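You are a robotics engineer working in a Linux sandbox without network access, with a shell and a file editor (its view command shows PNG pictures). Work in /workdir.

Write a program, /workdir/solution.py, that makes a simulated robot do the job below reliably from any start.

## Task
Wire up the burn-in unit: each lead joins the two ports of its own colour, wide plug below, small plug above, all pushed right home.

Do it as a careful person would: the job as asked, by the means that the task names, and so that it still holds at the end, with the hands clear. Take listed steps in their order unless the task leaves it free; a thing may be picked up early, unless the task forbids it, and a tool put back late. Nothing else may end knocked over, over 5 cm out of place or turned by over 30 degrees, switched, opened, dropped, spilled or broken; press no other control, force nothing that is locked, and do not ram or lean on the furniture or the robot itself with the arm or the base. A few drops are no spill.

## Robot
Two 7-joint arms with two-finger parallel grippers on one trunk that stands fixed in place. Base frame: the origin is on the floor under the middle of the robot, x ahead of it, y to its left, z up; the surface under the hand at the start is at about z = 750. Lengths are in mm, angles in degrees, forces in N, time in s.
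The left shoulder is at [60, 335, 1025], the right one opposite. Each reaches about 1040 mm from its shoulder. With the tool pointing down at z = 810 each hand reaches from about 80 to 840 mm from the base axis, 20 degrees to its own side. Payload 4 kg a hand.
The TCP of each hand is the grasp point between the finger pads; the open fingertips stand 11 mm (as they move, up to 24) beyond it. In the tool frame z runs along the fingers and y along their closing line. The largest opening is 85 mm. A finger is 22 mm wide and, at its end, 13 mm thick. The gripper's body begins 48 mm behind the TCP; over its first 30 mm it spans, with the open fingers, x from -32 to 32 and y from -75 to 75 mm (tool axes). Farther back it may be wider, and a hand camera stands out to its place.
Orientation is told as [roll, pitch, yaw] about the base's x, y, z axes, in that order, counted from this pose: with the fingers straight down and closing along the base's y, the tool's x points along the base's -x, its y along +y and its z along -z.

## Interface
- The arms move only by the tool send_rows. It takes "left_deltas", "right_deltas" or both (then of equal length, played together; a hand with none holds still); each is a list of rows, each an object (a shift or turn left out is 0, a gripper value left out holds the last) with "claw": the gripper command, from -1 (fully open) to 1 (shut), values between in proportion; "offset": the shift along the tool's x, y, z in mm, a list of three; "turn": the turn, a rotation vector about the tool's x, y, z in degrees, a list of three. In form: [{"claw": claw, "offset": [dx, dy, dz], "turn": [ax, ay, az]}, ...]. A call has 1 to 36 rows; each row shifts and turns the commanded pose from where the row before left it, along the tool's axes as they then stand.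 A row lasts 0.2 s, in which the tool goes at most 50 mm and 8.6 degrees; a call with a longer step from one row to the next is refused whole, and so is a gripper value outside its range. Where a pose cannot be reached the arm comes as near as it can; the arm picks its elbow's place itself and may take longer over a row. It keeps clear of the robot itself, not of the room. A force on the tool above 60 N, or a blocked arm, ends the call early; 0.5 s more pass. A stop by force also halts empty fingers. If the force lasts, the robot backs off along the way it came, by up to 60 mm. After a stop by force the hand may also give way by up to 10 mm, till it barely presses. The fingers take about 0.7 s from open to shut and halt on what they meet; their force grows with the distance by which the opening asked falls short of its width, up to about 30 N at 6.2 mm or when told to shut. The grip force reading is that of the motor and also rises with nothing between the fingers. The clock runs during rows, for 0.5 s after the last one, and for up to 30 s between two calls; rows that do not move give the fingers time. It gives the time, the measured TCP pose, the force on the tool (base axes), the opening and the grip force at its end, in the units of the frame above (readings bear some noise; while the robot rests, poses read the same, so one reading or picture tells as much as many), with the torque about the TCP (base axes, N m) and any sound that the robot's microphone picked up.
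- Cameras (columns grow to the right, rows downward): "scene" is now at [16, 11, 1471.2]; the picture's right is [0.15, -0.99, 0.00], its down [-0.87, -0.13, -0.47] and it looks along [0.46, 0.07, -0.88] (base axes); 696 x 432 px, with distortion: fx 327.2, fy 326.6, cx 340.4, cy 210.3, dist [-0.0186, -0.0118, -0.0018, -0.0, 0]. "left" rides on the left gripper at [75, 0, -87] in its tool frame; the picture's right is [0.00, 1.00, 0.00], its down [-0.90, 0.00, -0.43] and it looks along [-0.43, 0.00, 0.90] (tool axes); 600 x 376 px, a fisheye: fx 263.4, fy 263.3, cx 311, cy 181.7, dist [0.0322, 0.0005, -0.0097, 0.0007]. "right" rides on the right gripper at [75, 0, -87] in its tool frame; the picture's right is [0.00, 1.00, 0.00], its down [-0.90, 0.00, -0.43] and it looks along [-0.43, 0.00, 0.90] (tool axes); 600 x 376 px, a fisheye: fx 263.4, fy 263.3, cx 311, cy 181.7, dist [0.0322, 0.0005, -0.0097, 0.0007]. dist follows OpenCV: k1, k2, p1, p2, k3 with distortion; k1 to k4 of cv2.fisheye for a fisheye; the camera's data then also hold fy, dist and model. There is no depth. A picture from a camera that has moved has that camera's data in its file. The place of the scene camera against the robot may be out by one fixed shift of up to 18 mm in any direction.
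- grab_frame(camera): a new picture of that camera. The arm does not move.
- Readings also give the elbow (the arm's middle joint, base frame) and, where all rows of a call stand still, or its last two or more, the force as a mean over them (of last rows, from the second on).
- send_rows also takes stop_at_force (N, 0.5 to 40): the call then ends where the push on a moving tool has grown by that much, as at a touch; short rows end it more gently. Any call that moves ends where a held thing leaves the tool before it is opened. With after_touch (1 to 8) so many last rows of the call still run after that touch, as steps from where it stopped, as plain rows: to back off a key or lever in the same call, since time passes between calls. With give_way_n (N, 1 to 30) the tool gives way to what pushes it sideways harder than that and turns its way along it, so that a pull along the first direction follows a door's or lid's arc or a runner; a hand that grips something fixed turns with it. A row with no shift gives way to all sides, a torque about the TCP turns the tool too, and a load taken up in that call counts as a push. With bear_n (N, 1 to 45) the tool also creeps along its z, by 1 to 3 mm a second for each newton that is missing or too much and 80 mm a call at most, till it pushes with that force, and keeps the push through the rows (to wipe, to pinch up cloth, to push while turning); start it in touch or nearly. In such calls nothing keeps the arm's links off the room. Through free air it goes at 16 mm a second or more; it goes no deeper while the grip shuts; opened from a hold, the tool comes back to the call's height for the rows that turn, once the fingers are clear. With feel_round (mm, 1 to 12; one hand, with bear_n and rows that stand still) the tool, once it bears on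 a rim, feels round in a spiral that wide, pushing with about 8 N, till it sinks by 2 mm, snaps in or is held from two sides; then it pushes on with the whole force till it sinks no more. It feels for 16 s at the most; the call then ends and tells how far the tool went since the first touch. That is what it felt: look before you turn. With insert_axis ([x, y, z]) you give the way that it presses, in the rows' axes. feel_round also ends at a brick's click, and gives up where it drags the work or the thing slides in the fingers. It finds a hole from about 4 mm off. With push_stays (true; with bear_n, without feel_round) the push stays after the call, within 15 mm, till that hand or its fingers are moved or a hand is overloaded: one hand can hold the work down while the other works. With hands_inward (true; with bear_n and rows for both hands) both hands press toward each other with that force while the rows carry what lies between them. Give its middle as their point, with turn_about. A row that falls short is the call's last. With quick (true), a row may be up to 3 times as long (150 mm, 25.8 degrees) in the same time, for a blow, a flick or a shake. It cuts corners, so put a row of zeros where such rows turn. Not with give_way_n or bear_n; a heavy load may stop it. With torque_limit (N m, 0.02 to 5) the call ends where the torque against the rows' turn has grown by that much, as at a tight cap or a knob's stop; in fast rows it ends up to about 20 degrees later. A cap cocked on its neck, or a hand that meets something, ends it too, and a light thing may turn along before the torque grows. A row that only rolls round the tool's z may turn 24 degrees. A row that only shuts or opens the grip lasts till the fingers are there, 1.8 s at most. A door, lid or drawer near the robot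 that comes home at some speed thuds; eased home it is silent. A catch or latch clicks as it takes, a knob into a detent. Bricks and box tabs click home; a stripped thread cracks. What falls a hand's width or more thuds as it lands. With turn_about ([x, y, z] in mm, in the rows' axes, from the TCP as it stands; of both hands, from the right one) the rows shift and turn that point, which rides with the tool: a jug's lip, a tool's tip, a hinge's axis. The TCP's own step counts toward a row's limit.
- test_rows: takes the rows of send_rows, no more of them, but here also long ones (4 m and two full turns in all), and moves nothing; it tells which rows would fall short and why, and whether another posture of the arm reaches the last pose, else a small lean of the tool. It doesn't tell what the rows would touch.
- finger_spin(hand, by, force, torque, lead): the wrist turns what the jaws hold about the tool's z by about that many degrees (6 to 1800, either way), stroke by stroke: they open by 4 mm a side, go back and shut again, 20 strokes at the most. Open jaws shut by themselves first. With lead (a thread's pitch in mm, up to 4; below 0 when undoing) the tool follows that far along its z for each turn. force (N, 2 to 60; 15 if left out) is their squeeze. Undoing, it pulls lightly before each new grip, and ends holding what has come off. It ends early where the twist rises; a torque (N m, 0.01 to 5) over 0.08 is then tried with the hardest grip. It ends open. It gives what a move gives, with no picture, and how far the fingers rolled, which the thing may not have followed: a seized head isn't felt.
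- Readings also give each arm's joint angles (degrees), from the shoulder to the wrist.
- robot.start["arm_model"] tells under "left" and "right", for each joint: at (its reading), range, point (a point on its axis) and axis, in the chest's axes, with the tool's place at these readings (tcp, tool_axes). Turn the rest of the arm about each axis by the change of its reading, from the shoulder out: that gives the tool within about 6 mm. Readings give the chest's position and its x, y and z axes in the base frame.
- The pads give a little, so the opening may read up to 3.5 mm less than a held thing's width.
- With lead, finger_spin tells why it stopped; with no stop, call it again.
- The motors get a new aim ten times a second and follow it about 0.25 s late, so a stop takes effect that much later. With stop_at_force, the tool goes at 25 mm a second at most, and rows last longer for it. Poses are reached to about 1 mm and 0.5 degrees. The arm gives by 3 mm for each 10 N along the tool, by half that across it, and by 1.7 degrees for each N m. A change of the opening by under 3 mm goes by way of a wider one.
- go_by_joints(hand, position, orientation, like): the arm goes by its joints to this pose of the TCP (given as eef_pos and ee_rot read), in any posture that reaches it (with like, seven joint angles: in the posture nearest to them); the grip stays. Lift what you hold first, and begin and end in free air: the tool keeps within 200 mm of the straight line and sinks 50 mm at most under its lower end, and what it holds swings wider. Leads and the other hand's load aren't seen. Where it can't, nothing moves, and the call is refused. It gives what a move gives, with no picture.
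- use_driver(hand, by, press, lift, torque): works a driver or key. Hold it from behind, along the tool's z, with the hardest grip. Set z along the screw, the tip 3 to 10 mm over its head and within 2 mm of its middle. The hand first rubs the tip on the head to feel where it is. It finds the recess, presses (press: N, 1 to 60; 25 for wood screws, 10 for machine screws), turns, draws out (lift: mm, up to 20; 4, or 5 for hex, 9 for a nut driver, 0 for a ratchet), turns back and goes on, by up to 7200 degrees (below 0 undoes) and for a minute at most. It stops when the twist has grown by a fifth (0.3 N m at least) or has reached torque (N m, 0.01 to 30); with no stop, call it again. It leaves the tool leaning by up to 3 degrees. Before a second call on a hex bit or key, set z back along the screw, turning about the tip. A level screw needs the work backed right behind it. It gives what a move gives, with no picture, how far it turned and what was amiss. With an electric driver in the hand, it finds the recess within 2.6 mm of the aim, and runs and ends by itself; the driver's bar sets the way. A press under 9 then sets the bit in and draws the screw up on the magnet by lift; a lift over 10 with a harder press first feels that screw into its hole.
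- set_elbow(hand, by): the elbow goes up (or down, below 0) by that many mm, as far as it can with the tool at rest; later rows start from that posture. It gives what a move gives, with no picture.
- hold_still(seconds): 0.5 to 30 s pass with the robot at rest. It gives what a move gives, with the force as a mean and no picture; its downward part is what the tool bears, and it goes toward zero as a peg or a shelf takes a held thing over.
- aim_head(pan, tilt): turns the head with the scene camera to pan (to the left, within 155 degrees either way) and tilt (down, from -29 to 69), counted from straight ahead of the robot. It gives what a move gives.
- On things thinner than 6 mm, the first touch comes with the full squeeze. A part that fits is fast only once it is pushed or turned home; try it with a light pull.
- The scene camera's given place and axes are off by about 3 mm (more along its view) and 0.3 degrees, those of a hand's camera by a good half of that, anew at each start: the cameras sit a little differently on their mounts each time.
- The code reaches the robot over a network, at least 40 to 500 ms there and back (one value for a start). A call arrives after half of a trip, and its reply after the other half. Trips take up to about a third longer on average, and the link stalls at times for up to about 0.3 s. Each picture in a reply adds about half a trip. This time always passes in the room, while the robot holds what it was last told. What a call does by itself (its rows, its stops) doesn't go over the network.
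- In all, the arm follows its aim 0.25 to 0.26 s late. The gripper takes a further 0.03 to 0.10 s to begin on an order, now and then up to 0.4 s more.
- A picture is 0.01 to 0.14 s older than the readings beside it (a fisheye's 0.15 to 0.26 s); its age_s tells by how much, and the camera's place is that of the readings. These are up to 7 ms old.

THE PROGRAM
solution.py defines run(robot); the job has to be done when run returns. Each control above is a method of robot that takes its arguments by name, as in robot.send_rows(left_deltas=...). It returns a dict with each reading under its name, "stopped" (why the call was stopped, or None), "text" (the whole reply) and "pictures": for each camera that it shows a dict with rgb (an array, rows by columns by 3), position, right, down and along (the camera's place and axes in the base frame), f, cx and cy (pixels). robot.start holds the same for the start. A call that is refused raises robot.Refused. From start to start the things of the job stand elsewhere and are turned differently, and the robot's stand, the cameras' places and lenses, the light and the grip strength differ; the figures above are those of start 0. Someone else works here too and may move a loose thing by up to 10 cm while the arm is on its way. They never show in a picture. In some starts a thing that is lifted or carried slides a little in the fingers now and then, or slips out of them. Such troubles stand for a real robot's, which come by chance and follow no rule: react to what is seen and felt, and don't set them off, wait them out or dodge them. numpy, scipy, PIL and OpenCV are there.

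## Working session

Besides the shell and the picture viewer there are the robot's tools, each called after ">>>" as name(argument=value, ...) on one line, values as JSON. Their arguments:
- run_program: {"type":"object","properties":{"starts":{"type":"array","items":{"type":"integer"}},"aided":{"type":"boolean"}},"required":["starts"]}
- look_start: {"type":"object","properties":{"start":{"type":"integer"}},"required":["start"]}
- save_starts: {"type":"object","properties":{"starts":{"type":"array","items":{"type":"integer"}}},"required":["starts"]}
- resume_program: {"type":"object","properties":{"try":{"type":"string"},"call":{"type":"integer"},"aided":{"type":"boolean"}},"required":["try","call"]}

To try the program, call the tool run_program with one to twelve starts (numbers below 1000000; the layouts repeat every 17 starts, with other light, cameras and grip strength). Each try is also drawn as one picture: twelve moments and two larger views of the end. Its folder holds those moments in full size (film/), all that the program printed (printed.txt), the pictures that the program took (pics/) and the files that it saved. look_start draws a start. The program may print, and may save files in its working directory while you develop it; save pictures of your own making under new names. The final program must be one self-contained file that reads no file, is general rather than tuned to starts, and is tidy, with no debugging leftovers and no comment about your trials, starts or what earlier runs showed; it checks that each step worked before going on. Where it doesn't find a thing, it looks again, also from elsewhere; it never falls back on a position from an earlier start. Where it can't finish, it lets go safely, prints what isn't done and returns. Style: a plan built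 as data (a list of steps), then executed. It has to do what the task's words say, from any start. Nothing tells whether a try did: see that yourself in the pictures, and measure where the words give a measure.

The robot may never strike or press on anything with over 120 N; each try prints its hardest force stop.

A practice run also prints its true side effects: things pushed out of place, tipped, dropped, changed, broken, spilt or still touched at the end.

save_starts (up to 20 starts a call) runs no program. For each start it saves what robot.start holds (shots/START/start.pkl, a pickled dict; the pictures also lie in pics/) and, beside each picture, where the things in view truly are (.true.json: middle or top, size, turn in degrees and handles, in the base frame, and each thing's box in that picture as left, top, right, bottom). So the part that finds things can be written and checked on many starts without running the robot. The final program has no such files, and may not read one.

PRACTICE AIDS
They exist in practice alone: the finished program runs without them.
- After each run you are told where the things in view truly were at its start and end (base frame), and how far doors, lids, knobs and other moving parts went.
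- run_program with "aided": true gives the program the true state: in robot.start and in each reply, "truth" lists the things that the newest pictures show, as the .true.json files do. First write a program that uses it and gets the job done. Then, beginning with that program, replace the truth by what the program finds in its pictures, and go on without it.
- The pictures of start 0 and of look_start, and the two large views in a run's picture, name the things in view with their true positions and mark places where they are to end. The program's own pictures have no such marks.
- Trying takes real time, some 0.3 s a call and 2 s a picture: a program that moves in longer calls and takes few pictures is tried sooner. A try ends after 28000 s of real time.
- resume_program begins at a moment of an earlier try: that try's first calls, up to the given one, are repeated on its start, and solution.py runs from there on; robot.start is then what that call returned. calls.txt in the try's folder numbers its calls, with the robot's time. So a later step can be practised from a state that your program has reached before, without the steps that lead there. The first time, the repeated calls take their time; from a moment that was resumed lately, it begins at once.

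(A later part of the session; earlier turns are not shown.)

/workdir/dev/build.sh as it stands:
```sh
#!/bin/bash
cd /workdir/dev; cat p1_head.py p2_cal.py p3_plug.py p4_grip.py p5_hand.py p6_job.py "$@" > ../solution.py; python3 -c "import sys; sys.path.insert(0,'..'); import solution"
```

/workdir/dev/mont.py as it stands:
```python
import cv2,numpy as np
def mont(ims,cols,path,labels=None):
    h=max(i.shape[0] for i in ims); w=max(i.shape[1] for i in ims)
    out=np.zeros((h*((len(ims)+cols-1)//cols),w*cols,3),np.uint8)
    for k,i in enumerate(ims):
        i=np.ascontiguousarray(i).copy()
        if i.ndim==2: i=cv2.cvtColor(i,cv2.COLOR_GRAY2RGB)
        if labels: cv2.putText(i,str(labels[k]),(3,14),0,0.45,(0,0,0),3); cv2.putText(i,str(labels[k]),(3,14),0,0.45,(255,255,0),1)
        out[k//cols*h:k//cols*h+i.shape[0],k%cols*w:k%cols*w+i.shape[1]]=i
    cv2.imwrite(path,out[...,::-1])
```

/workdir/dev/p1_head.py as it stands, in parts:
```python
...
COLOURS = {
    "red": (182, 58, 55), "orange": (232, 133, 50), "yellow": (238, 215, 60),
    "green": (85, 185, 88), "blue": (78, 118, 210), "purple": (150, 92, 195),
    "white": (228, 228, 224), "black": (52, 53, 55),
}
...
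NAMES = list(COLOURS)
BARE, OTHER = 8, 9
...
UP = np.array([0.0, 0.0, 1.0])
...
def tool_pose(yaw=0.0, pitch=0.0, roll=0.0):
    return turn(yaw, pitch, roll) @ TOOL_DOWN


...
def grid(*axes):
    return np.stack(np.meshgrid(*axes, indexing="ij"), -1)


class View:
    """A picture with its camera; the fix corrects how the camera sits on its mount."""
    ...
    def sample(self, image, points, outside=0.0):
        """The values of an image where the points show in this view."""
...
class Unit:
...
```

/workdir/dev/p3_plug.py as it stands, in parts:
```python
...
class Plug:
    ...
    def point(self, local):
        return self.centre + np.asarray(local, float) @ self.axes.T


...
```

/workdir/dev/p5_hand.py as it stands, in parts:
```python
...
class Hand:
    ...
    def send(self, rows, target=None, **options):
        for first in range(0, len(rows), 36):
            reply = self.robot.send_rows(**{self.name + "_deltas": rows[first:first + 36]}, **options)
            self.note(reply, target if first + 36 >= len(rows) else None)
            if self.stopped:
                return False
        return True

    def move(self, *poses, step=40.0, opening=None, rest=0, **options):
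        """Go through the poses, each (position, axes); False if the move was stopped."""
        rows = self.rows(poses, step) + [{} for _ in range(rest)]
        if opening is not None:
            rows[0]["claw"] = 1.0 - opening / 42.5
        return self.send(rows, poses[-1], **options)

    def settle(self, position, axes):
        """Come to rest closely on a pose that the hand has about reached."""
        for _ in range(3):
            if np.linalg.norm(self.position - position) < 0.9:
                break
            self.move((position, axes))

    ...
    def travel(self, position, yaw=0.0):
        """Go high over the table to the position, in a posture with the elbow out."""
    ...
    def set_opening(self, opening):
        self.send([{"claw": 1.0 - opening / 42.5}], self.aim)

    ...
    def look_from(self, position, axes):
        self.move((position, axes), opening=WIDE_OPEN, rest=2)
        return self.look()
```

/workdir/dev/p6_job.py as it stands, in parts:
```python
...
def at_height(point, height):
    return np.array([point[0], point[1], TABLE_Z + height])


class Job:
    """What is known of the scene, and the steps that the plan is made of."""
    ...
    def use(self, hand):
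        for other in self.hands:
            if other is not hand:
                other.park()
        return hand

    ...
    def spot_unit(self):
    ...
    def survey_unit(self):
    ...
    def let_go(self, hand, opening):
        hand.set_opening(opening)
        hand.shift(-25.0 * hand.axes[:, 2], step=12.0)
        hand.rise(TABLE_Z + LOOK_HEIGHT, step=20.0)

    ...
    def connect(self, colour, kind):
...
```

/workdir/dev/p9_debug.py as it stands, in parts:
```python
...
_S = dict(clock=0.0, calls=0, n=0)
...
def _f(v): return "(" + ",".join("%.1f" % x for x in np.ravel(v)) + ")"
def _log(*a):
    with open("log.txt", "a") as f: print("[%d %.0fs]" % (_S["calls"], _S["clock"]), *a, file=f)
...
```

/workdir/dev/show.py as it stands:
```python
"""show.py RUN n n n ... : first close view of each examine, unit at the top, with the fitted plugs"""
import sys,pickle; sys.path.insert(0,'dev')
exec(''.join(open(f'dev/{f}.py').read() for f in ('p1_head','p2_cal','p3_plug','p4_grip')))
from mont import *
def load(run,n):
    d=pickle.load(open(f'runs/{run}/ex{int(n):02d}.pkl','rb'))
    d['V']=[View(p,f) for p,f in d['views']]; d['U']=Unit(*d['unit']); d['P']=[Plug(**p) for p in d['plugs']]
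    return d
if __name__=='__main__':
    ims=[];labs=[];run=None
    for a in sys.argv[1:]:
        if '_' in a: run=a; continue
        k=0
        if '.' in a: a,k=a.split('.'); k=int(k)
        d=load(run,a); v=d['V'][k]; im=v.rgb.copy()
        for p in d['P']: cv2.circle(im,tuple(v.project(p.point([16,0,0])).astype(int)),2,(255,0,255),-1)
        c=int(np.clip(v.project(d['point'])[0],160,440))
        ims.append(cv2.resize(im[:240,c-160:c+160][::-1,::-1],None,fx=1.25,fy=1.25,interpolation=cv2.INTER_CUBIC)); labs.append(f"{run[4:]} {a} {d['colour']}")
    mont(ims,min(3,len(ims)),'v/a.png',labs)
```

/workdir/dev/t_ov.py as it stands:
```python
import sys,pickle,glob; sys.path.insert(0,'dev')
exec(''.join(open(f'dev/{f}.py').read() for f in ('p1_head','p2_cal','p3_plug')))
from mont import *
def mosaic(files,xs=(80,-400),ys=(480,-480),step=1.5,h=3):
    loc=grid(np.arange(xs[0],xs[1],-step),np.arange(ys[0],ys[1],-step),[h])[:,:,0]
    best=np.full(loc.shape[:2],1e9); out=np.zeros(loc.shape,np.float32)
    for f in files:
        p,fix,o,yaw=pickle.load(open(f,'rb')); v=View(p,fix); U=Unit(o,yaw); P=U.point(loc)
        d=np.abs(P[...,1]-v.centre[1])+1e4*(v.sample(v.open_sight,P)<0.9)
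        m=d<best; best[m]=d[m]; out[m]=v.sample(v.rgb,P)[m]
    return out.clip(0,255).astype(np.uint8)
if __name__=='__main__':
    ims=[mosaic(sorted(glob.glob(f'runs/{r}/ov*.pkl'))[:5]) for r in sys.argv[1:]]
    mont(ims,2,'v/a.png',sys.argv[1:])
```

View /workdir/v/a.png

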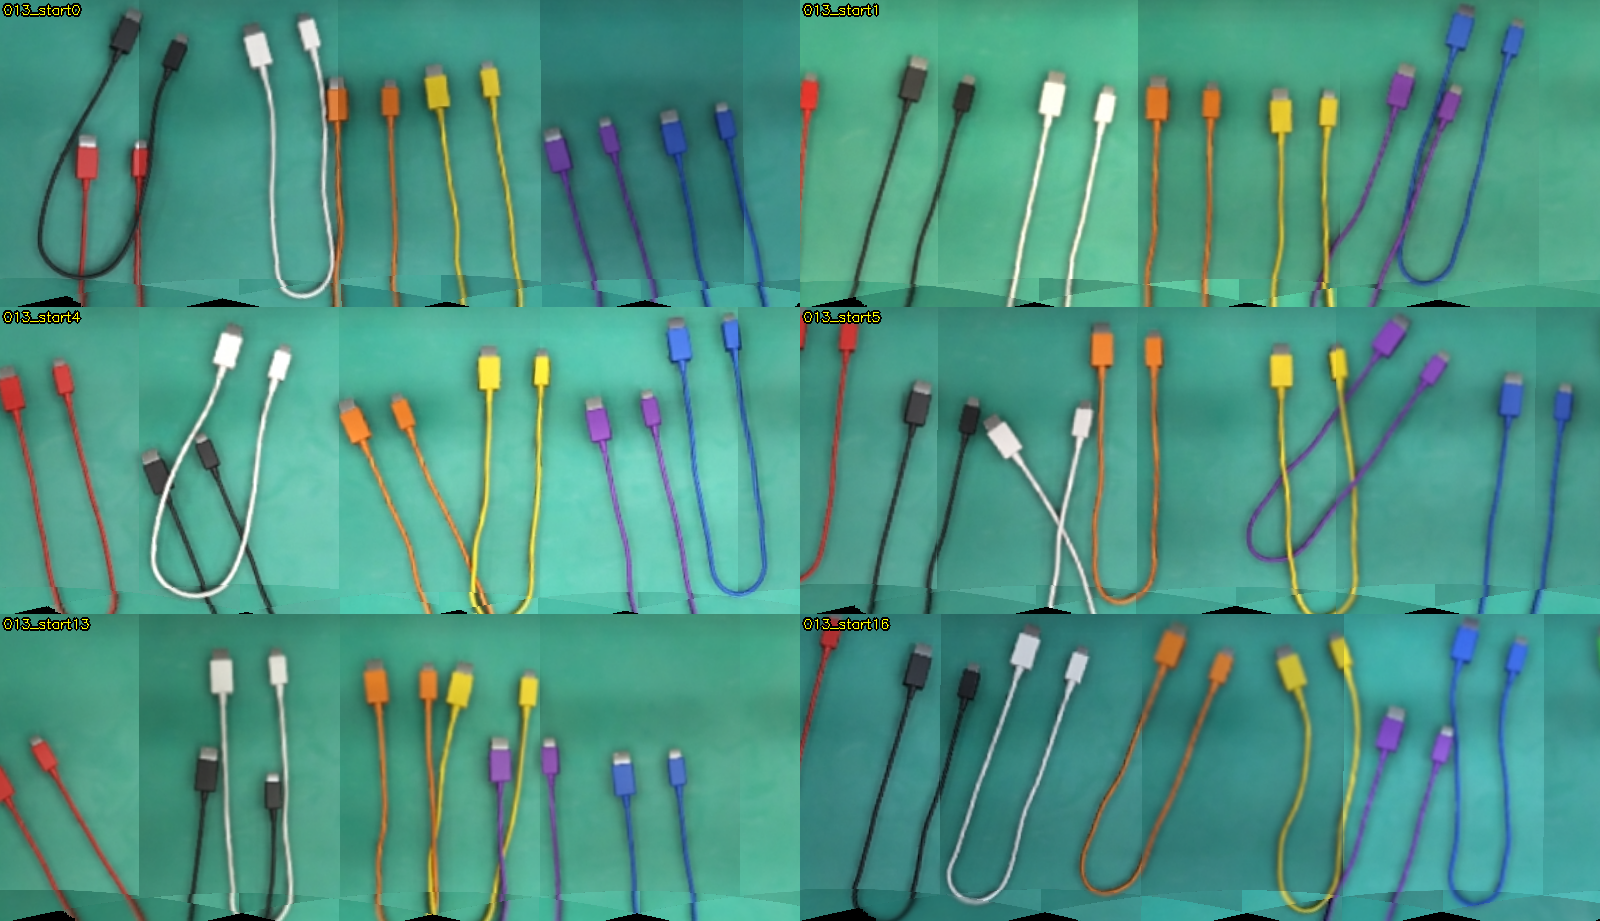

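```bash
cd /workdir; cat > dev/t_lay3.py <<'E'
import sys; sys.path.insert(0,'dev')
from t_ov import *
def solid(view,index):
    return cv2.morphologyEx(((view.classes==index)&view.open_sight).astype(np.uint8),cv2.MORPH_OPEN,np.ones((2,2)),anchor=(0,0)) 
def solid(view,index):
    m=((view.classes==index)&view.open_sight).astype(np.uint8)
    return cv2.dilate(cv2.erode(m,np.ones((2,2)),anchor=(0,0)),np.ones((2,2)),anchor=(1,1))
def lying(view, area, r0=6,r1=20):
    masks=np.array([view.sample(solid(view,i),area) for i in range(8)])
    taken=view.sample(view.classes!=BARE,area)
    rays=[]
    for angle in np.radians(np.arange(0,180,6.)):
        ray=np.zeros((2*r1+1,2*r1+1),np.float32)
        for r in np.arange(r0,r1+.1): ray[round(r1+r*np.cos(angle)),round(r1+r*np.sin(angle))]+=1/(r1-r0+1)
        rays.append(ray)
    runs=np.array([np.max([np.minimum(cv2.filter2D(m,-1,ray),cv2.filter2D(m,-1,ray[::-1,::-1])) for ray in rays],0) for m in masks])
    gaps=(runs>0.4)&(masks<0.25)
    return np.einsum("axy,bxy->ab",(masks>0.6)*1.0,gaps*1.0), masks
ims=[]
for r in sys.argv[1:]:
    fs=sorted(glob.glob(f'runs/{r}/ov*.pkl'))[:5]; T=np.zeros((8,8))
    for f,y in zip(fs,(-300,-150,0,150,300)):
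        p,fix,o,yaw=pickle.load(open(f,'rb')); v=View(p,fix); U=Unit(o,yaw)
        t,m=lying(v,U.point(grid(np.arange(-240,-10,1.),np.arange(y-125,y+125,1.),[3.0])[:,:,0])); T+=t
        if y in (0,150) : ims.append(np.einsum('axy,ac->xyc',m,np.array(list(COLOURS.values())).clip(90,255)).clip(0,255).astype(np.uint8)[::-1,::-1])
    print(r,[(NAMES[i],NAMES[j],int(T[i,j]),int(T[j,i])) for i in range(8) for j in range(8) if T[i,j]>T[j,i]])
mont([cv2.resize(i,None,fx=1.3,fy=1.3) for i in ims],4,'v/a.png')
E
python3 dev/t_lay3.py 013_start0 013_start1 013_start4 013_start5 013_start13 013_start16
```

```text
013_start0 [('green', 'yellow', 1, 0), ('white', 'yellow', 876, 0), ('black', 'red', 78, 60), ('black', 'orange', 1, 0)]
013_start1 [('purple', 'blue', 30, 0), ('white', 'yellow', 816, 0)]
013_start4 [('yellow', 'orange', 20, 0), ('white', 'yellow', 333, 0), ('white', 'black', 87, 26)]
013_start5 [('yellow', 'purple', 7, 3), ('white', 'yellow', 1053, 0), ('black', 'white', 5, 0)]
013_start13 [('purple', 'yellow', 9, 0), ('white', 'yellow', 177, 0), ('black', 'white', 76, 0)]
013_start16 [('white', 'yellow', 205, 0), ('white', 'purple', 3, 0)]
```

View /workdir/v/a.png

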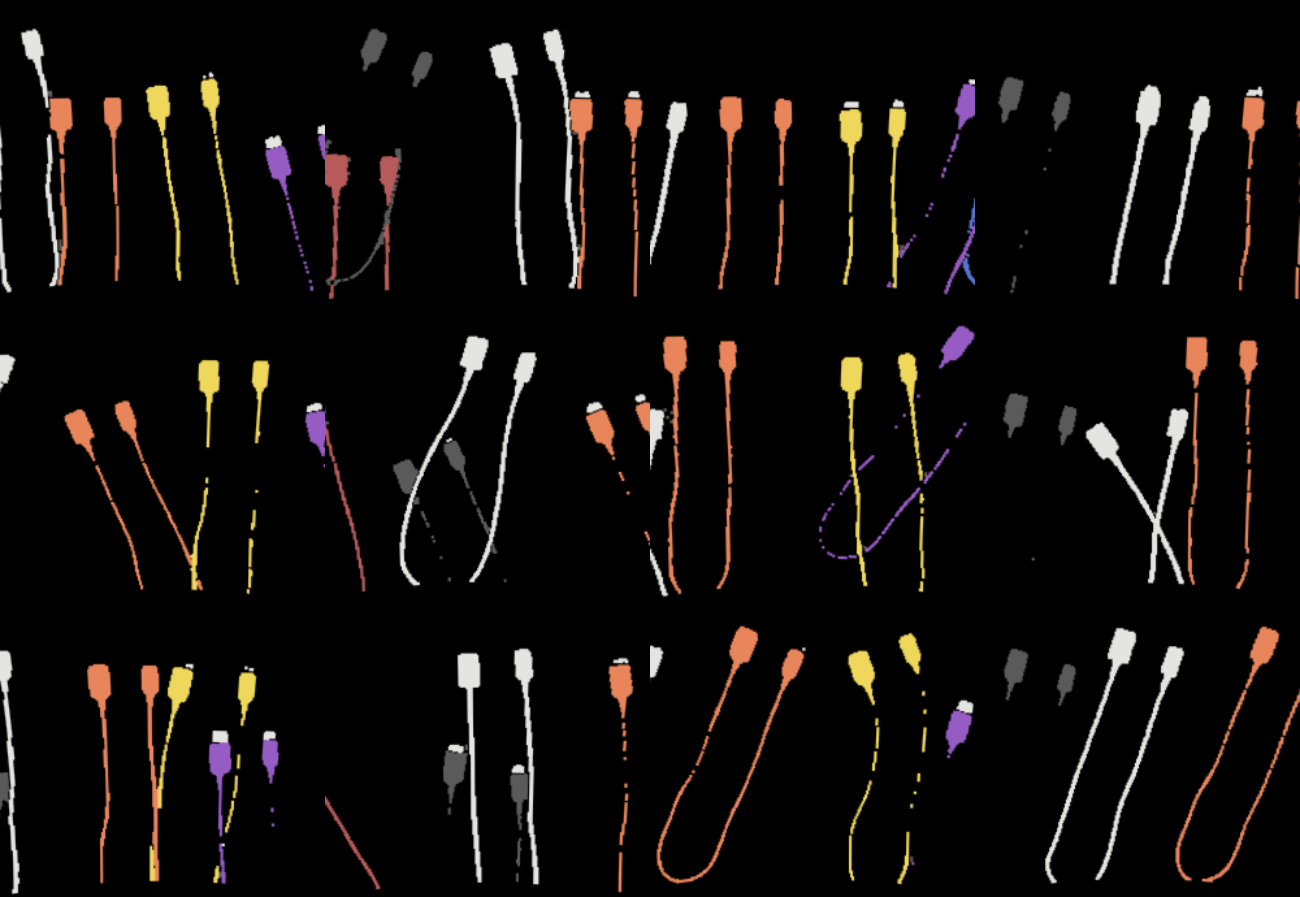

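```bash
cd /workdir; cat > dev/t_mix.py <<'E'
import sys,time; sys.path.insert(0,'dev')
from t_ov import *
from show import load
def unmix(view):
    image=cv2.GaussianBlur(view.balanced,(0,0),0.6)
    behind=cv2.medianBlur(image.clip(0,255).astype(np.uint8),35).astype(np.float32)
    change=image-behind
    marked=np.linalg.norm(change,axis=2)>14
    ch,bh=change[marked],behind[marked]
    shades=np.array([0.55,0.7,0.85,1.0,1.12],np.float32)
    tints=np.array(list(COLOURS.values()),np.float32)[:,None]*shades[:,None]
    ways=tints[:,:,None]-bh
    share=((ways*ch).sum(-1)/((ways*ways).sum(-1)+1)).clip(0,1)
    miss=np.linalg.norm(ch-share[...,None]*ways,axis=-1)+6*np.abs(shades-0.85)[:,None]
    best=miss.reshape(40,-1).argmin(0); n=np.arange(len(best))
    out=np.zeros((8,*marked.shape),np.float32)
    rows,cols=np.nonzero(marked)
    out[best//5,rows,cols]=share.reshape(40,-1)[best,n]
    return out
if __name__=='__main__':
  ims=[]
  pal=np.array(list(COLOURS.values())).astype(float); pal[7]=(0,255,255)
  for r in sys.argv[1:]:
    fs=sorted(glob.glob(f'runs/{r}/ov*.pkl'))[:5]
    for f,y in zip(fs,(-300,-150,0,150,300)):
        if y not in (-150,150): continue
        p,fix,o,yaw=pickle.load(open(f,'rb')); v=View(p,fix); U=Unit(o,yaw)
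        t=time.time(); S=unmix(v); t=time.time()-t
        A=U.point(grid(np.arange(-240,-10,1.),np.arange(y-125,y+125,1.),[3.0])[:,:,0])
        m=np.array([v.sample(s,A) for s in S])
        ims.append(np.einsum('axy,ac->xyc',m*1.3,pal).clip(0,255).astype(np.uint8)[::-1,::-1])
  print(t)
  mont([cv2.resize(i,None,fx=1.3,fy=1.3) for i in ims],4,'v/a.png')
E
python3 dev/t_mix.py 013_start0 013_start1 013_start4 013_start5 013_start13 013_start16
```

```text
0.3183884620666504
```

View /workdir/v/a.png

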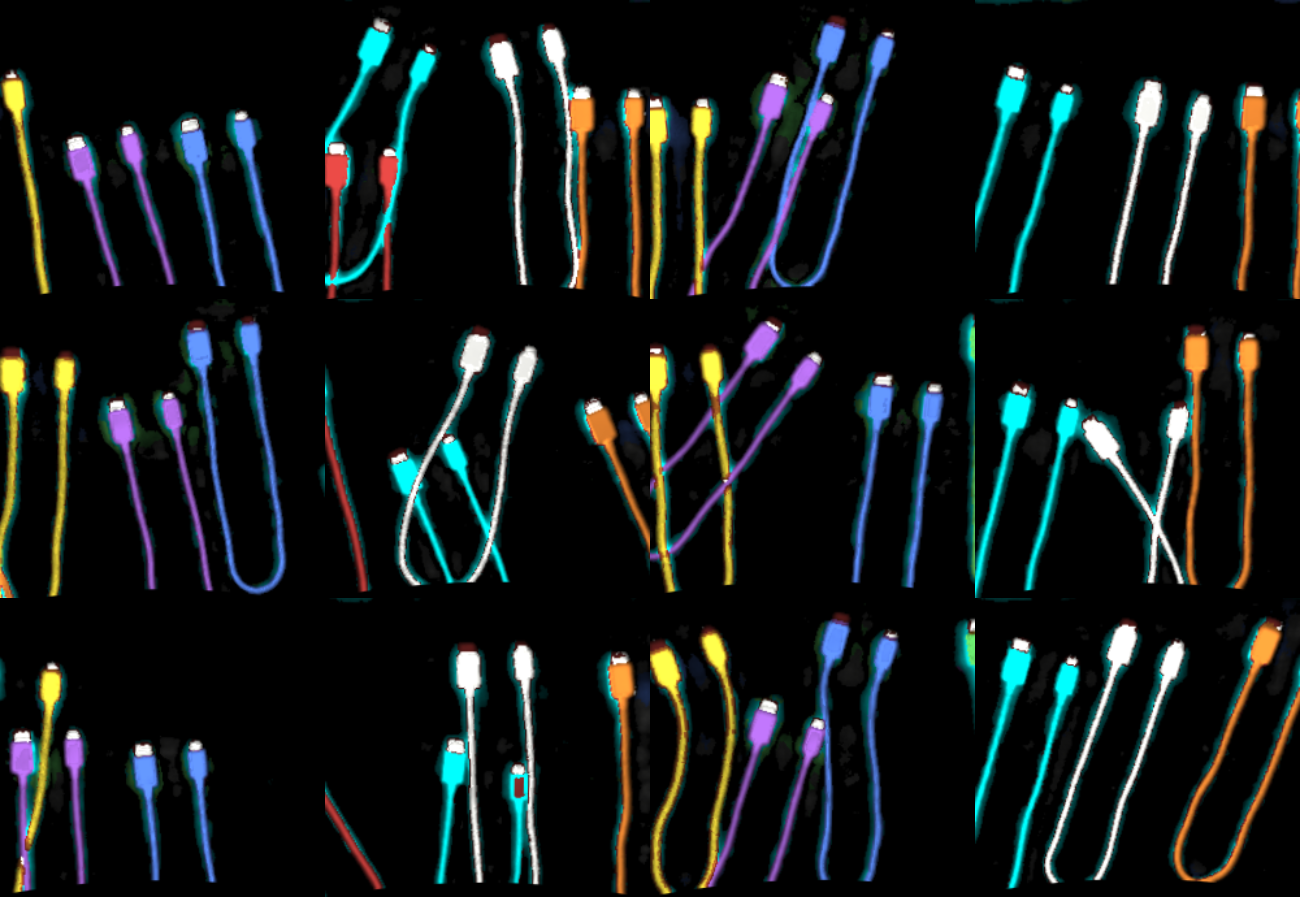

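```bash
cd /workdir; cat > dev/x4.py <<'E'

def _run(robot):
    job = Job(robot)
    job.spot_unit(); job.survey_unit()
    for hand, ys in ((job.hands[1], (-330.0, -190.0, -60.0)), (job.hands[0], (70.0, 200.0, 330.0))):
        job.use(hand).travel(job.unit.point([-100.0, ys[0], 230.0]), job.unit.yaw)
        for y in ys:
            for x in (-40.0, -190.0):
                v = hand.look_from(job.unit.point([x, y, 170.0]), tool_pose(job.unit.yaw))
                _pickle.dump((v.picture, hand.fix, job.unit.origin, job.unit.yaw), open("ov%03d.pkl" % _S["calls"], "wb"))
    if abs(job.unit.origin[1] - 40) > 5: return
    kind = "wide" if job.unit.origin[0] > 520 else "small"
    job.last_seen["red"] = job.unit.point([-100, 300, 0])
    if not job.connect("red", "wide"): return
    if kind == "small" and not job.connect("red", "small"): return
    hand = job.hands[0]
    port = job.unit.port("red", kind); axes = tool_pose(job.unit.yaw)
    g = port - 15 * job.unit.inward + 21 * UP
    hand.move((at_height(g, 150), axes), opening=28.0, rest=2); hand.move((g + 10 * UP, axes)); hand.settle(g + 10 * UP, axes)
    hand.move((g, axes), step=3, stop_at_force=6.0); hand.set_opening(0.0); hand.sounds = ""
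    for i in range(16):
        hand.send([{"offset": [0.5, 0, 0]}, {}, {}, {}])
        _log("pull", kind, _f(hand.position - g), _f(hand.force), hand.sounds[-12:], "w %.1f" % hand.width)
        if "pop" in hand.sounds: break
    job.let_go(hand, 26.0)
    for k, (x, dy, z) in enumerate(((65.0, -35.0, 160.0), (65.0, 35.0, 160.0))):
        v = hand.look_from(job.unit.point([x, 210 + dy, z]), tool_pose(job.unit.yaw))
        _pickle.dump((v.picture, hand.fix, job.unit.origin, job.unit.yaw), open("half%d.pkl" % k, "wb"))
E
dev/build.sh p9_debug.py x4.py
```

```text
(no output)
```

>>> run_program(starts=[17,18,19,20,21,22,23,24,25])

```text
start 17: the program ran to its end; ended at 136 s after 62 calls; force stops 0; side effects: none; picture: runs/015_start17/film.png
truly, at the start (base frame, mm): red test lead middle [240.0, 340.0, 752.0]; red wide plug middle [352.0, 356.0, 754.0], turned -92.0 degrees; red small plug middle [351.0, 316.0, 753.0], turned -92.0 degrees; black test lead middle [335.0, 345.0, 754.0]; black wide plug middle [447.0, 325.0, 754.0], turned -113.0 degrees; black small plug middle [431.0, 289.0, 753.0], turned -113.0 degrees; white test lead middle [331.0, 196.0, 752.0]; white wide plug middle [435.0, 229.0, 754.0], turned -75.0 degrees; white small plug middle [446.0, 190.0, 753.0], turned -75.0 degrees; orange test lead middle [284.0, 146.0, 752.0]; orange wide plug middle [395.0, 168.0, 754.0], turned -89.0 degrees; orange small plug middle [396.0, 128.0, 753.0], turned -89.0 degrees; yellow test lead middle [296.0, 58.0, 752.0]; yellow wide plug middle [404.0, 94.0, 754.0], turned -82.0 degrees; yellow small plug middle [410.0, 54.0, 753.0], turned -82.0 degrees; purple test lead middle [256.0, -46.0, 752.0]
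truly, at the end (base frame, mm): red test lead middle [240.0, 340.0, 752.0]; red wide plug middle [352.0, 356.0, 754.0], turned -92.0 degrees; red small plug middle [351.0, 316.0, 753.0], turned -92.0 degrees; black test lead middle [335.0, 345.0, 754.0]; black wide plug middle [447.0, 325.0, 754.0], turned -113.0 degrees; black small plug middle [431.0, 289.0, 753.0], turned -113.0 degrees; white test lead middle [331.0, 196.0, 752.0]; white wide plug middle [435.0, 229.0, 754.0], turned -75.0 degrees; white small plug middle [446.0, 190.0, 753.0], turned -75.0 degrees; orange test lead middle [284.0, 146.0, 752.0]; orange wide plug middle [395.0, 168.0, 754.0], turned -89.0 degrees; orange small plug middle [396.0, 128.0, 753.0], turned -89.0 degrees; yellow test lead middle [296.0, 58.0, 752.0]; yellow wide plug middle [404.0, 94.0, 754.0], turned -82.0 degrees; yellow small plug middle [410.0, 54.0, 753.0], turned -82.0 degrees; purple test lead middle [256.0, -46.0, 752.0]

start 18: the program ran to its end; ended at 114 s after 62 calls; force stops 0; side effects: none; picture: runs/015_start18/film.png
truly, at the start (base frame, mm): red test lead middle [343.0, 346.0, 752.0]; red wide plug middle [456.0, 354.0, 754.0], turned -96.0 degrees; red small plug middle [452.0, 314.0, 753.0], turned -96.0 degrees; black test lead middle [348.0, 247.0, 752.0]; black wide plug middle [461.0, 236.0, 754.0], turned -106.0 degrees; black small plug middle [450.0, 197.0, 753.0], turned -106.0 degrees; white test lead middle [336.0, 134.0, 752.0]; white wide plug middle [450.0, 131.0, 754.0], turned -101.0 degrees; white small plug middle [442.0, 92.0, 753.0], turned -101.0 degrees; orange test lead middle [334.0, 36.0, 752.0]; orange wide plug middle [447.0, 52.0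, 754.0], turned -92.0 degrees; orange small plug middle [445.0, 12.0, 753.0], turned -92.0 degrees; yellow test lead middle [327.0, -56.0, 753.0]; yellow wide plug middle [437.0, -40.0, 754.0], turned -89.0 degrees; yellow small plug middle [439.0, -76.0, 753.0], turned -94.0 degrees; purple test lead middle [346.0, -109.0, 753.0]
truly, at the end (base frame, mm): red test lead middle [343.0, 346.0, 752.0]; red wide plug middle [456.0, 354.0, 754.0], turned -96.0 degrees; red small plug middle [452.0, 314.0, 753.0], turned -96.0 degrees; black test lead middle [348.0, 247.0, 752.0]; black wide plug middle [461.0, 236.0, 754.0], turned -106.0 degrees; black small plug middle [450.0, 197.0, 753.0], turned -106.0 degrees; white test lead middle [336.0, 134.0, 752.0]; white wide plug middle [450.0, 131.0, 754.0], turned -101.0 degrees; white small plug middle [442.0, 92.0, 753.0], turned -101.0 degrees; orange test lead middle [334.0, 36.0, 752.0]; orange wide plug middle [447.0, 52.0, 754.0], turned -92.0 degrees; orange small plug middle [445.0, 12.0, 753.0], turned -92.0 degrees; yellow test lead middle [327.0, -56.0, 753.0]; yellow wide plug middle [437.0, -40.0, 754.0], turned -89.0 degrees; yellow small plug middle [439.0, -76.0, 753.0], turned -94.0 degrees; purple test lead middle [346.0, -109.0, 753.0]

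start 19: the program ran to its end; ended at 124 s after 62 calls; force stops 0; side effects: none; picture: runs/015_start19/film.png
truly, at the start (base frame, mm): red test lead middle [369.0, 194.0, 752.0]; red wide plug middle [458.0, 262.0, 754.0], turned -63.0 degrees; red small plug middle [479.0, 228.0, 753.0], turned -63.0 degrees; black test lead middle [350.0, 164.0, 753.0]; black wide plug middle [463.0, 182.0, 754.0], turned -89.0 degrees; black small plug middle [462.0, 142.0, 753.0], turned -91.0 degrees; white test lead middle [380.0, 95.0, 752.0]; white wide plug middle [489.0, 85.0, 754.0], turned -108.0 degrees; white small plug middle [486.0, 44.0, 753.0], turned -109.0 degrees; orange test lead middle [341.0, -14.0, 752.0]; orange wide plug middle [453.0, -2.0, 754.0], turned -94.0 degrees; orange small plug middle [451.0, -42.0, 753.0], turned -94.0 degrees; yellow test lead middle [335.0, -91.0, 752.0]; yellow wide plug middle [448.0, -79.0, 754.0], turned -94.0 degrees; yellow small plug middle [445.0, -119.0, 753.0], turned -94.0 degrees; purple test lead middle [377.0, -215.0, 752.0]
truly, at the end (base frame, mm): red test lead middle [369.0, 194.0, 752.0]; red wide plug middle [458.0, 262.0, 754.0], turned -63.0 degrees; red small plug middle [479.0, 228.0, 753.0], turned -63.0 degrees; black test lead middle [350.0, 164.0, 753.0]; black wide plug middle [463.0, 182.0, 754.0], turned -89.0 degrees; black small plug middle [462.0, 142.0, 753.0], turned -91.0 degrees; white test lead middle [380.0, 95.0, 752.0]; white wide plug middle [489.0, 85.0, 754.0], turned -108.0 degrees; white small plug middle [486.0, 44.0, 753.0], turned -109.0 degrees; orange test lead middle [341.0, -14.0, 752.0]; orange wide plug middle [453.0, -2.0,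 754.0], turned -94.0 degrees; orange small plug middle [451.0, -42.0, 753.0], turned -94.0 degrees; yellow test lead middle [335.0, -91.0, 752.0]; yellow wide plug middle [448.0, -79.0, 754.0], turned -94.0 degrees; yellow small plug middle [445.0, -119.0, 753.0], turned -94.0 degrees; purple test lead middle [377.0, -215.0, 752.0]

start 20: the program ran to its end; ended at 116 s after 62 calls; force stops 0; side effects: none; picture: runs/015_start20/film.png
truly, at the start (base frame, mm): red test lead middle [361.0, 395.0, 752.0]; red wide plug middle [472.0, 417.0, 754.0], turned -89.0 degrees; red small plug middle [473.0, 377.0, 753.0], turned -89.0 degrees; black test lead middle [425.0, 352.0, 752.0]; black wide plug middle [541.0, 354.0, 754.0], turned -122.0 degrees; black small plug middle [520.0, 320.0, 753.0], turned -122.0 degrees; white test lead middle [388.0, 237.0, 752.0]; white wide plug middle [498.0, 264.0, 754.0], turned -86.0 degrees; white small plug middle [501.0, 224.0, 753.0], turned -86.0 degrees; orange test lead middle [372.0, 123.0, 752.0]; orange wide plug middle [485.0, 132.0, 754.0], turned -96.0 degrees; orange small plug middle [481.0, 92.0, 753.0], turned -96.0 degrees; yellow test lead middle [444.0, 52.0, 752.0]; yellow wide plug middle [541.0, 111.0, 754.0], turned -70.0 degrees; yellow small plug middle [554.0, 74.0, 753.0], turned -70.0 degrees; purple test lead middle [380.0, -76.0, 752.0]
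truly, at the end (base frame, mm): red test lead middle [361.0, 395.0, 752.0]; red wide plug middle [472.0, 417.0, 754.0], turned -89.0 degrees; red small plug middle [473.0, 377.0, 753.0], turned -89.0 degrees; black test lead middle [425.0, 352.0, 752.0]; black wide plug middle [541.0, 354.0, 754.0], turned -122.0 degrees; black small plug middle [520.0, 320.0, 753.0], turned -122.0 degrees; white test lead middle [388.0, 237.0, 752.0]; white wide plug middle [498.0, 264.0, 754.0], turned -86.0 degrees; white small plug middle [501.0, 224.0, 753.0], turned -86.0 degrees; orange test lead middle [372.0, 123.0, 752.0]; orange wide plug middle [485.0, 132.0, 754.0], turned -96.0 degrees; orange small plug middle [481.0, 92.0, 753.0], turned -96.0 degrees; yellow test lead middle [444.0, 52.0, 752.0]; yellow wide plug middle [541.0, 111.0, 754.0], turned -70.0 degrees; yellow small plug middle [554.0, 74.0, 753.0], turned -70.0 degrees; purple test lead middle [380.0, -76.0, 752.0]

start 21: the program ran to its end; ended at 118 s after 62 calls; force stops 0; side effects: none; picture: runs/015_start21/film.png
truly, at the start (base frame, mm): red test lead middle [455.0, 218.0, 752.0]; red wide plug middle [559.0, 263.0, 754.0], turned -77.0 degrees; red small plug middle [568.0, 224.0, 753.0], turned -77.0 degrees; black test lead middle [401.0, 92.0, 752.0]; black wide plug middle [497.0, 153.0, 754.0], turned -68.0 degrees; black small plug middle [512.0, 116.0, 753.0], turned -68.0 degrees; white test lead middle [479.0, 112.0, 755.0]; white wide plug middle [590.0, 99.0, 754.0], turned -107.0 degrees; white small plug middle [579.0, 60.0, 753.0], turned -107.0 degrees; orange test lead middle [436.0, -56.0, 753.0]; orange wide plug middle [535.0, 5.0, 754.0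], turned -66.0 degrees; orange small plug middle [543.0, -31.0, 753.0], turned -69.0 degrees; yellow test lead middle [463.0, -111.0, 753.0]; yellow wide plug middle [575.0, -96.0, 754.0], turned -89.0 degrees; yellow small plug middle [575.0, -136.0, 753.0], turned -92.0 degrees; purple test lead middle [431.0, -221.0, 752.0]
truly, at the end (base frame, mm): red test lead middle [455.0, 218.0, 752.0]; red wide plug middle [559.0, 263.0, 754.0], turned -77.0 degrees; red small plug middle [568.0, 224.0, 753.0], turned -77.0 degrees; black test lead middle [401.0, 92.0, 752.0]; black wide plug middle [497.0, 153.0, 754.0], turned -68.0 degrees; black small plug middle [512.0, 116.0, 753.0], turned -68.0 degrees; white test lead middle [479.0, 112.0, 755.0]; white wide plug middle [590.0, 99.0, 754.0], turned -107.0 degrees; white small plug middle [579.0, 60.0, 753.0], turned -107.0 degrees; orange test lead middle [436.0, -56.0, 753.0]; orange wide plug middle [535.0, 5.0, 754.0], turned -66.0 degrees; orange small plug middle [543.0, -31.0, 753.0], turned -69.0 degrees; yellow test lead middle [463.0, -111.0, 753.0]; yellow wide plug middle [575.0, -96.0, 754.0], turned -89.0 degrees; yellow small plug middle [575.0, -136.0, 753.0], turned -92.0 degrees; purple test lead middle [431.0, -221.0, 752.0]

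start 22: the program ran to its end; ended at 188 s after 121 calls; force stops 0; side effects: none; picture: runs/015_start22/film.png
truly, at the start (base frame, mm): red test lead middle [392.0, 367.0, 752.0]; red wide plug middle [505.0, 373.0, 754.0], turned -97.0 degrees; red small plug middle [500.0, 333.0, 753.0], turned -97.0 degrees; black test lead middle [334.0, 287.0, 752.0]; black wide plug middle [447.0, 281.0, 754.0], turned -103.0 degrees; black small plug middle [438.0, 242.0, 753.0], turned -103.0 degrees; white test lead middle [326.0, 170.0, 753.0]; white wide plug middle [423.0, 219.0, 754.0], turned 125.0 degrees; white small plug middle [436.0, 158.0, 755.0], turned 79.0 degrees; orange test lead middle [379.0, 125.0, 752.0]; orange wide plug middle [491.0, 144.0, 754.0], turned -90.0 degrees; orange small plug middle [489.0, 104.0, 753.0], turned -90.0 degrees; yellow test lead middle [367.0, -21.0, 754.0]; yellow wide plug middle [476.0, 9.0, 754.0], turned -90.0 degrees; yellow small plug middle [480.0, -33.0, 754.0], turned -83.0 degrees; purple test lead middle [397.0, -25.0, 753.0]
truly, at the end (base frame, mm): red test lead middle [417.0, 228.0, 761.0]; red wide plug middle [530.0, 215.0, 782.0], turned -90.0 degrees; red small plug middle [495.0, 309.0, 754.0], turned -43.0 degrees; black test lead middle [334.0, 287.0, 752.0]; black wide plug middle [447.0, 281.0, 754.0], turned -103.0 degrees; black small plug middle [438.0, 242.0, 753.0], turned -103.0 degrees; white test lead middle [326.0, 170.0, 753.0]; white wide plug middle [423.0, 219.0, 754.0], turned 125.0 degrees; white small plug middle [436.0, 158.0, 755.0], turned 79.0 degrees; orange test lead middle [379.0, 125.0, 752.0]; orange wide plug middle [491.0, 144.0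, 754.0], turned -90.0 degrees; orange small plug middle [489.0, 104.0, 753.0], turned -90.0 degrees; yellow test lead middle [367.0, -21.0, 754.0]; yellow wide plug middle [476.0, 9.0, 754.0], turned -90.0 degrees; yellow small plug middle [480.0, -33.0, 754.0], turned -83.0 degrees; purple test lead middle [397.0, -25.0, 753.0]

start 23: the program ran to its end; ended at 187 s after 121 calls; force stops 0; side effects: none; picture: runs/015_start23/film.png
truly, at the start (base frame, mm): red test lead middle [323.0, 361.0, 752.0]; red wide plug middle [434.0, 342.0, 754.0], turned -110.0 degrees; red small plug middle [421.0, 304.0, 753.0], turned -110.0 degrees; black test lead middle [356.0, 277.0, 752.0]; black wide plug middle [472.0, 286.0, 754.0], turned -116.0 degrees; black small plug middle [454.0, 250.0, 753.0], turned -116.0 degrees; white test lead middle [346.0, 157.0, 752.0]; white wide plug middle [451.0, 201.0, 754.0], turned -77.0 degrees; white small plug middle [460.0, 163.0, 753.0], turned -77.0 degrees; orange test lead middle [375.0, 70.0, 752.0]; orange wide plug middle [481.0, 111.0, 754.0], turned -79.0 degrees; orange small plug middle [489.0, 71.0, 753.0], turned -79.0 degrees; yellow test lead middle [382.0, -9.0, 752.0]; yellow wide plug middle [488.0, 14.0, 754.0], turned -77.0 degrees; yellow small plug middle [497.0, -25.0, 753.0], turned -77.0 degrees; purple test lead middle [305.0, -42.0, 753.0]
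truly, at the end (base frame, mm): red test lead middle [417.0, 202.0, 761.0]; red wide plug middle [531.0, 215.0, 782.0], turned -90.0 degrees; red small plug middle [431.0, 313.0, 754.0], turned -4.0 degrees; black test lead middle [356.0, 276.0, 752.0]; black wide plug middle [472.0, 286.0, 754.0], turned -116.0 degrees; black small plug middle [454.0, 250.0, 753.0], turned -116.0 degrees; white test lead middle [346.0, 157.0, 752.0]; white wide plug middle [451.0, 201.0, 754.0], turned -77.0 degrees; white small plug middle [460.0, 163.0, 753.0], turned -77.0 degrees; orange test lead middle [375.0, 70.0, 752.0]; orange wide plug middle [481.0, 111.0, 754.0], turned -79.0 degrees; orange small plug middle [489.0, 71.0, 753.0], turned -79.0 degrees; yellow test lead middle [382.0, -9.0, 752.0]; yellow wide plug middle [488.0, 14.0, 754.0], turned -77.0 degrees; yellow small plug middle [497.0, -25.0, 753.0], turned -77.0 degrees; purple test lead middle [305.0, -42.0, 753.0]

start 24: the program ran to its end; ended at 212 s after 139 calls; force stops 0; side effects: none; picture: runs/015_start24/film.png
truly, at the start (base frame, mm): red test lead middle [259.0, 408.0, 752.0]; red wide plug middle [362.0, 362.0, 754.0], turned -124.0 degrees; red small plug middle [340.0, 329.0, 753.0], turned -124.0 degrees; black test lead middle [288.0, 206.0, 753.0]; black wide plug middle [381.0, 275.0, 754.0], turned -62.0 degrees; black small plug middle [394.0, 237.0, 753.0], turned -63.0 degrees; white test lead middle [247.0, 138.0, 752.0]; white wide plug middle [355.0, 158.0, 754.0], turned -94.0 degrees; white small plug middle [361.0, 119.0, 753.0], turned -91.0 degrees; orange test lead middle [337.0, 142.0, 754.0]; orange wide plug middle [448.0, 143.0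, 754.0], turned -100.0 degrees; orange small plug middle [441.0, 103.0, 753.0], turned -100.0 degrees; yellow test lead middle [303.0, 43.0, 752.0]; yellow wide plug middle [410.0, 5.0, 754.0], turned -119.0 degrees; yellow small plug middle [391.0, -30.0, 753.0], turned -119.0 degrees; purple test lead middle [280.0, -146.0, 753.0]
truly, at the end (base frame, mm): red test lead middle [425.0, 286.0, 776.0]; red wide plug middle [482.0, 215.0, 782.0], turned -90.0 degrees; red small plug middle [532.0, 286.0, 835.0], turned -92.0 degrees; black test lead middle [288.0, 206.0, 753.0]; black wide plug middle [381.0, 275.0, 754.0], turned -62.0 degrees; black small plug middle [394.0, 237.0, 753.0], turned -63.0 degrees; white test lead middle [247.0, 138.0, 752.0]; white wide plug middle [355.0, 158.0, 754.0], turned -94.0 degrees; white small plug middle [361.0, 119.0, 753.0], turned -91.0 degrees; orange test lead middle [337.0, 142.0, 754.0]; orange wide plug middle [448.0, 143.0, 754.0], turned -100.0 degrees; orange small plug middle [441.0, 103.0, 753.0], turned -99.0 degrees; yellow test lead middle [303.0, 43.0, 752.0]; yellow wide plug middle [410.0, 5.0, 754.0], turned -119.0 degrees; yellow small plug middle [391.0, -30.0, 753.0], turned -119.0 degrees; purple test lead middle [280.0, -146.0, 753.0]

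start 25: the program ran to its end; ended at 111 s after 62 calls; force stops 0; side effects: none; picture: runs/015_start25/film.png
truly, at the start (base frame, mm): red test lead middle [325.0, 275.0, 753.0]; red wide plug middle [426.0, 334.0, 754.0], turned -66.0 degrees; red small plug middle [431.0, 295.0, 753.0], turned -68.0 degrees; black test lead middle [294.0, 235.0, 753.0]; black wide plug middle [406.0, 236.0, 754.0], turned -96.0 degrees; black small plug middle [403.0, 198.0, 753.0], turned -99.0 degrees; white test lead middle [296.0, 57.0, 753.0]; white wide plug middle [382.0, 127.0, 754.0], turned -61.0 degrees; white small plug middle [404.0, 97.0, 753.0], turned -63.0 degrees; orange test lead middle [320.0, 19.0, 752.0]; orange wide plug middle [427.0, 49.0, 754.0], turned -80.0 degrees; orange small plug middle [434.0, 11.0, 753.0], turned -84.0 degrees; yellow test lead middle [307.0, -83.0, 752.0]; yellow wide plug middle [402.0, -34.0, 754.0], turned -60.0 degrees; yellow small plug middle [422.0, -68.0, 753.0], turned -60.0 degrees; purple test lead middle [265.0, -136.0, 752.0]
truly, at the end (base frame, mm): red test lead middle [325.0, 275.0, 753.0]; red wide plug middle [426.0, 334.0, 754.0], turned -66.0 degrees; red small plug middle [431.0, 295.0, 753.0], turned -68.0 degrees; black test lead middle [294.0, 235.0, 753.0]; black wide plug middle [406.0, 236.0, 754.0], turned -96.0 degrees; black small plug middle [403.0, 198.0, 753.0], turned -99.0 degrees; white test lead middle [296.0, 57.0, 753.0]; white wide plug middle [382.0, 127.0, 754.0], turned -61.0 degrees; white small plug middle [404.0, 97.0, 753.0], turned -63.0 degrees; orange test lead middle [320.0, 19.0, 752.0]; orange wide plug middle [427.0, 49.0, 754.0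], turned -80.0 degrees; orange small plug middle [434.0, 11.0, 753.0], turned -84.0 degrees; yellow test lead middle [307.0, -83.0, 752.0]; yellow wide plug middle [402.0, -34.0, 754.0], turned -60.0 degrees; yellow small plug middle [422.0, -68.0, 753.0], turned -60.0 degrees; purple test lead middle [265.0, -136.0, 752.0]
```

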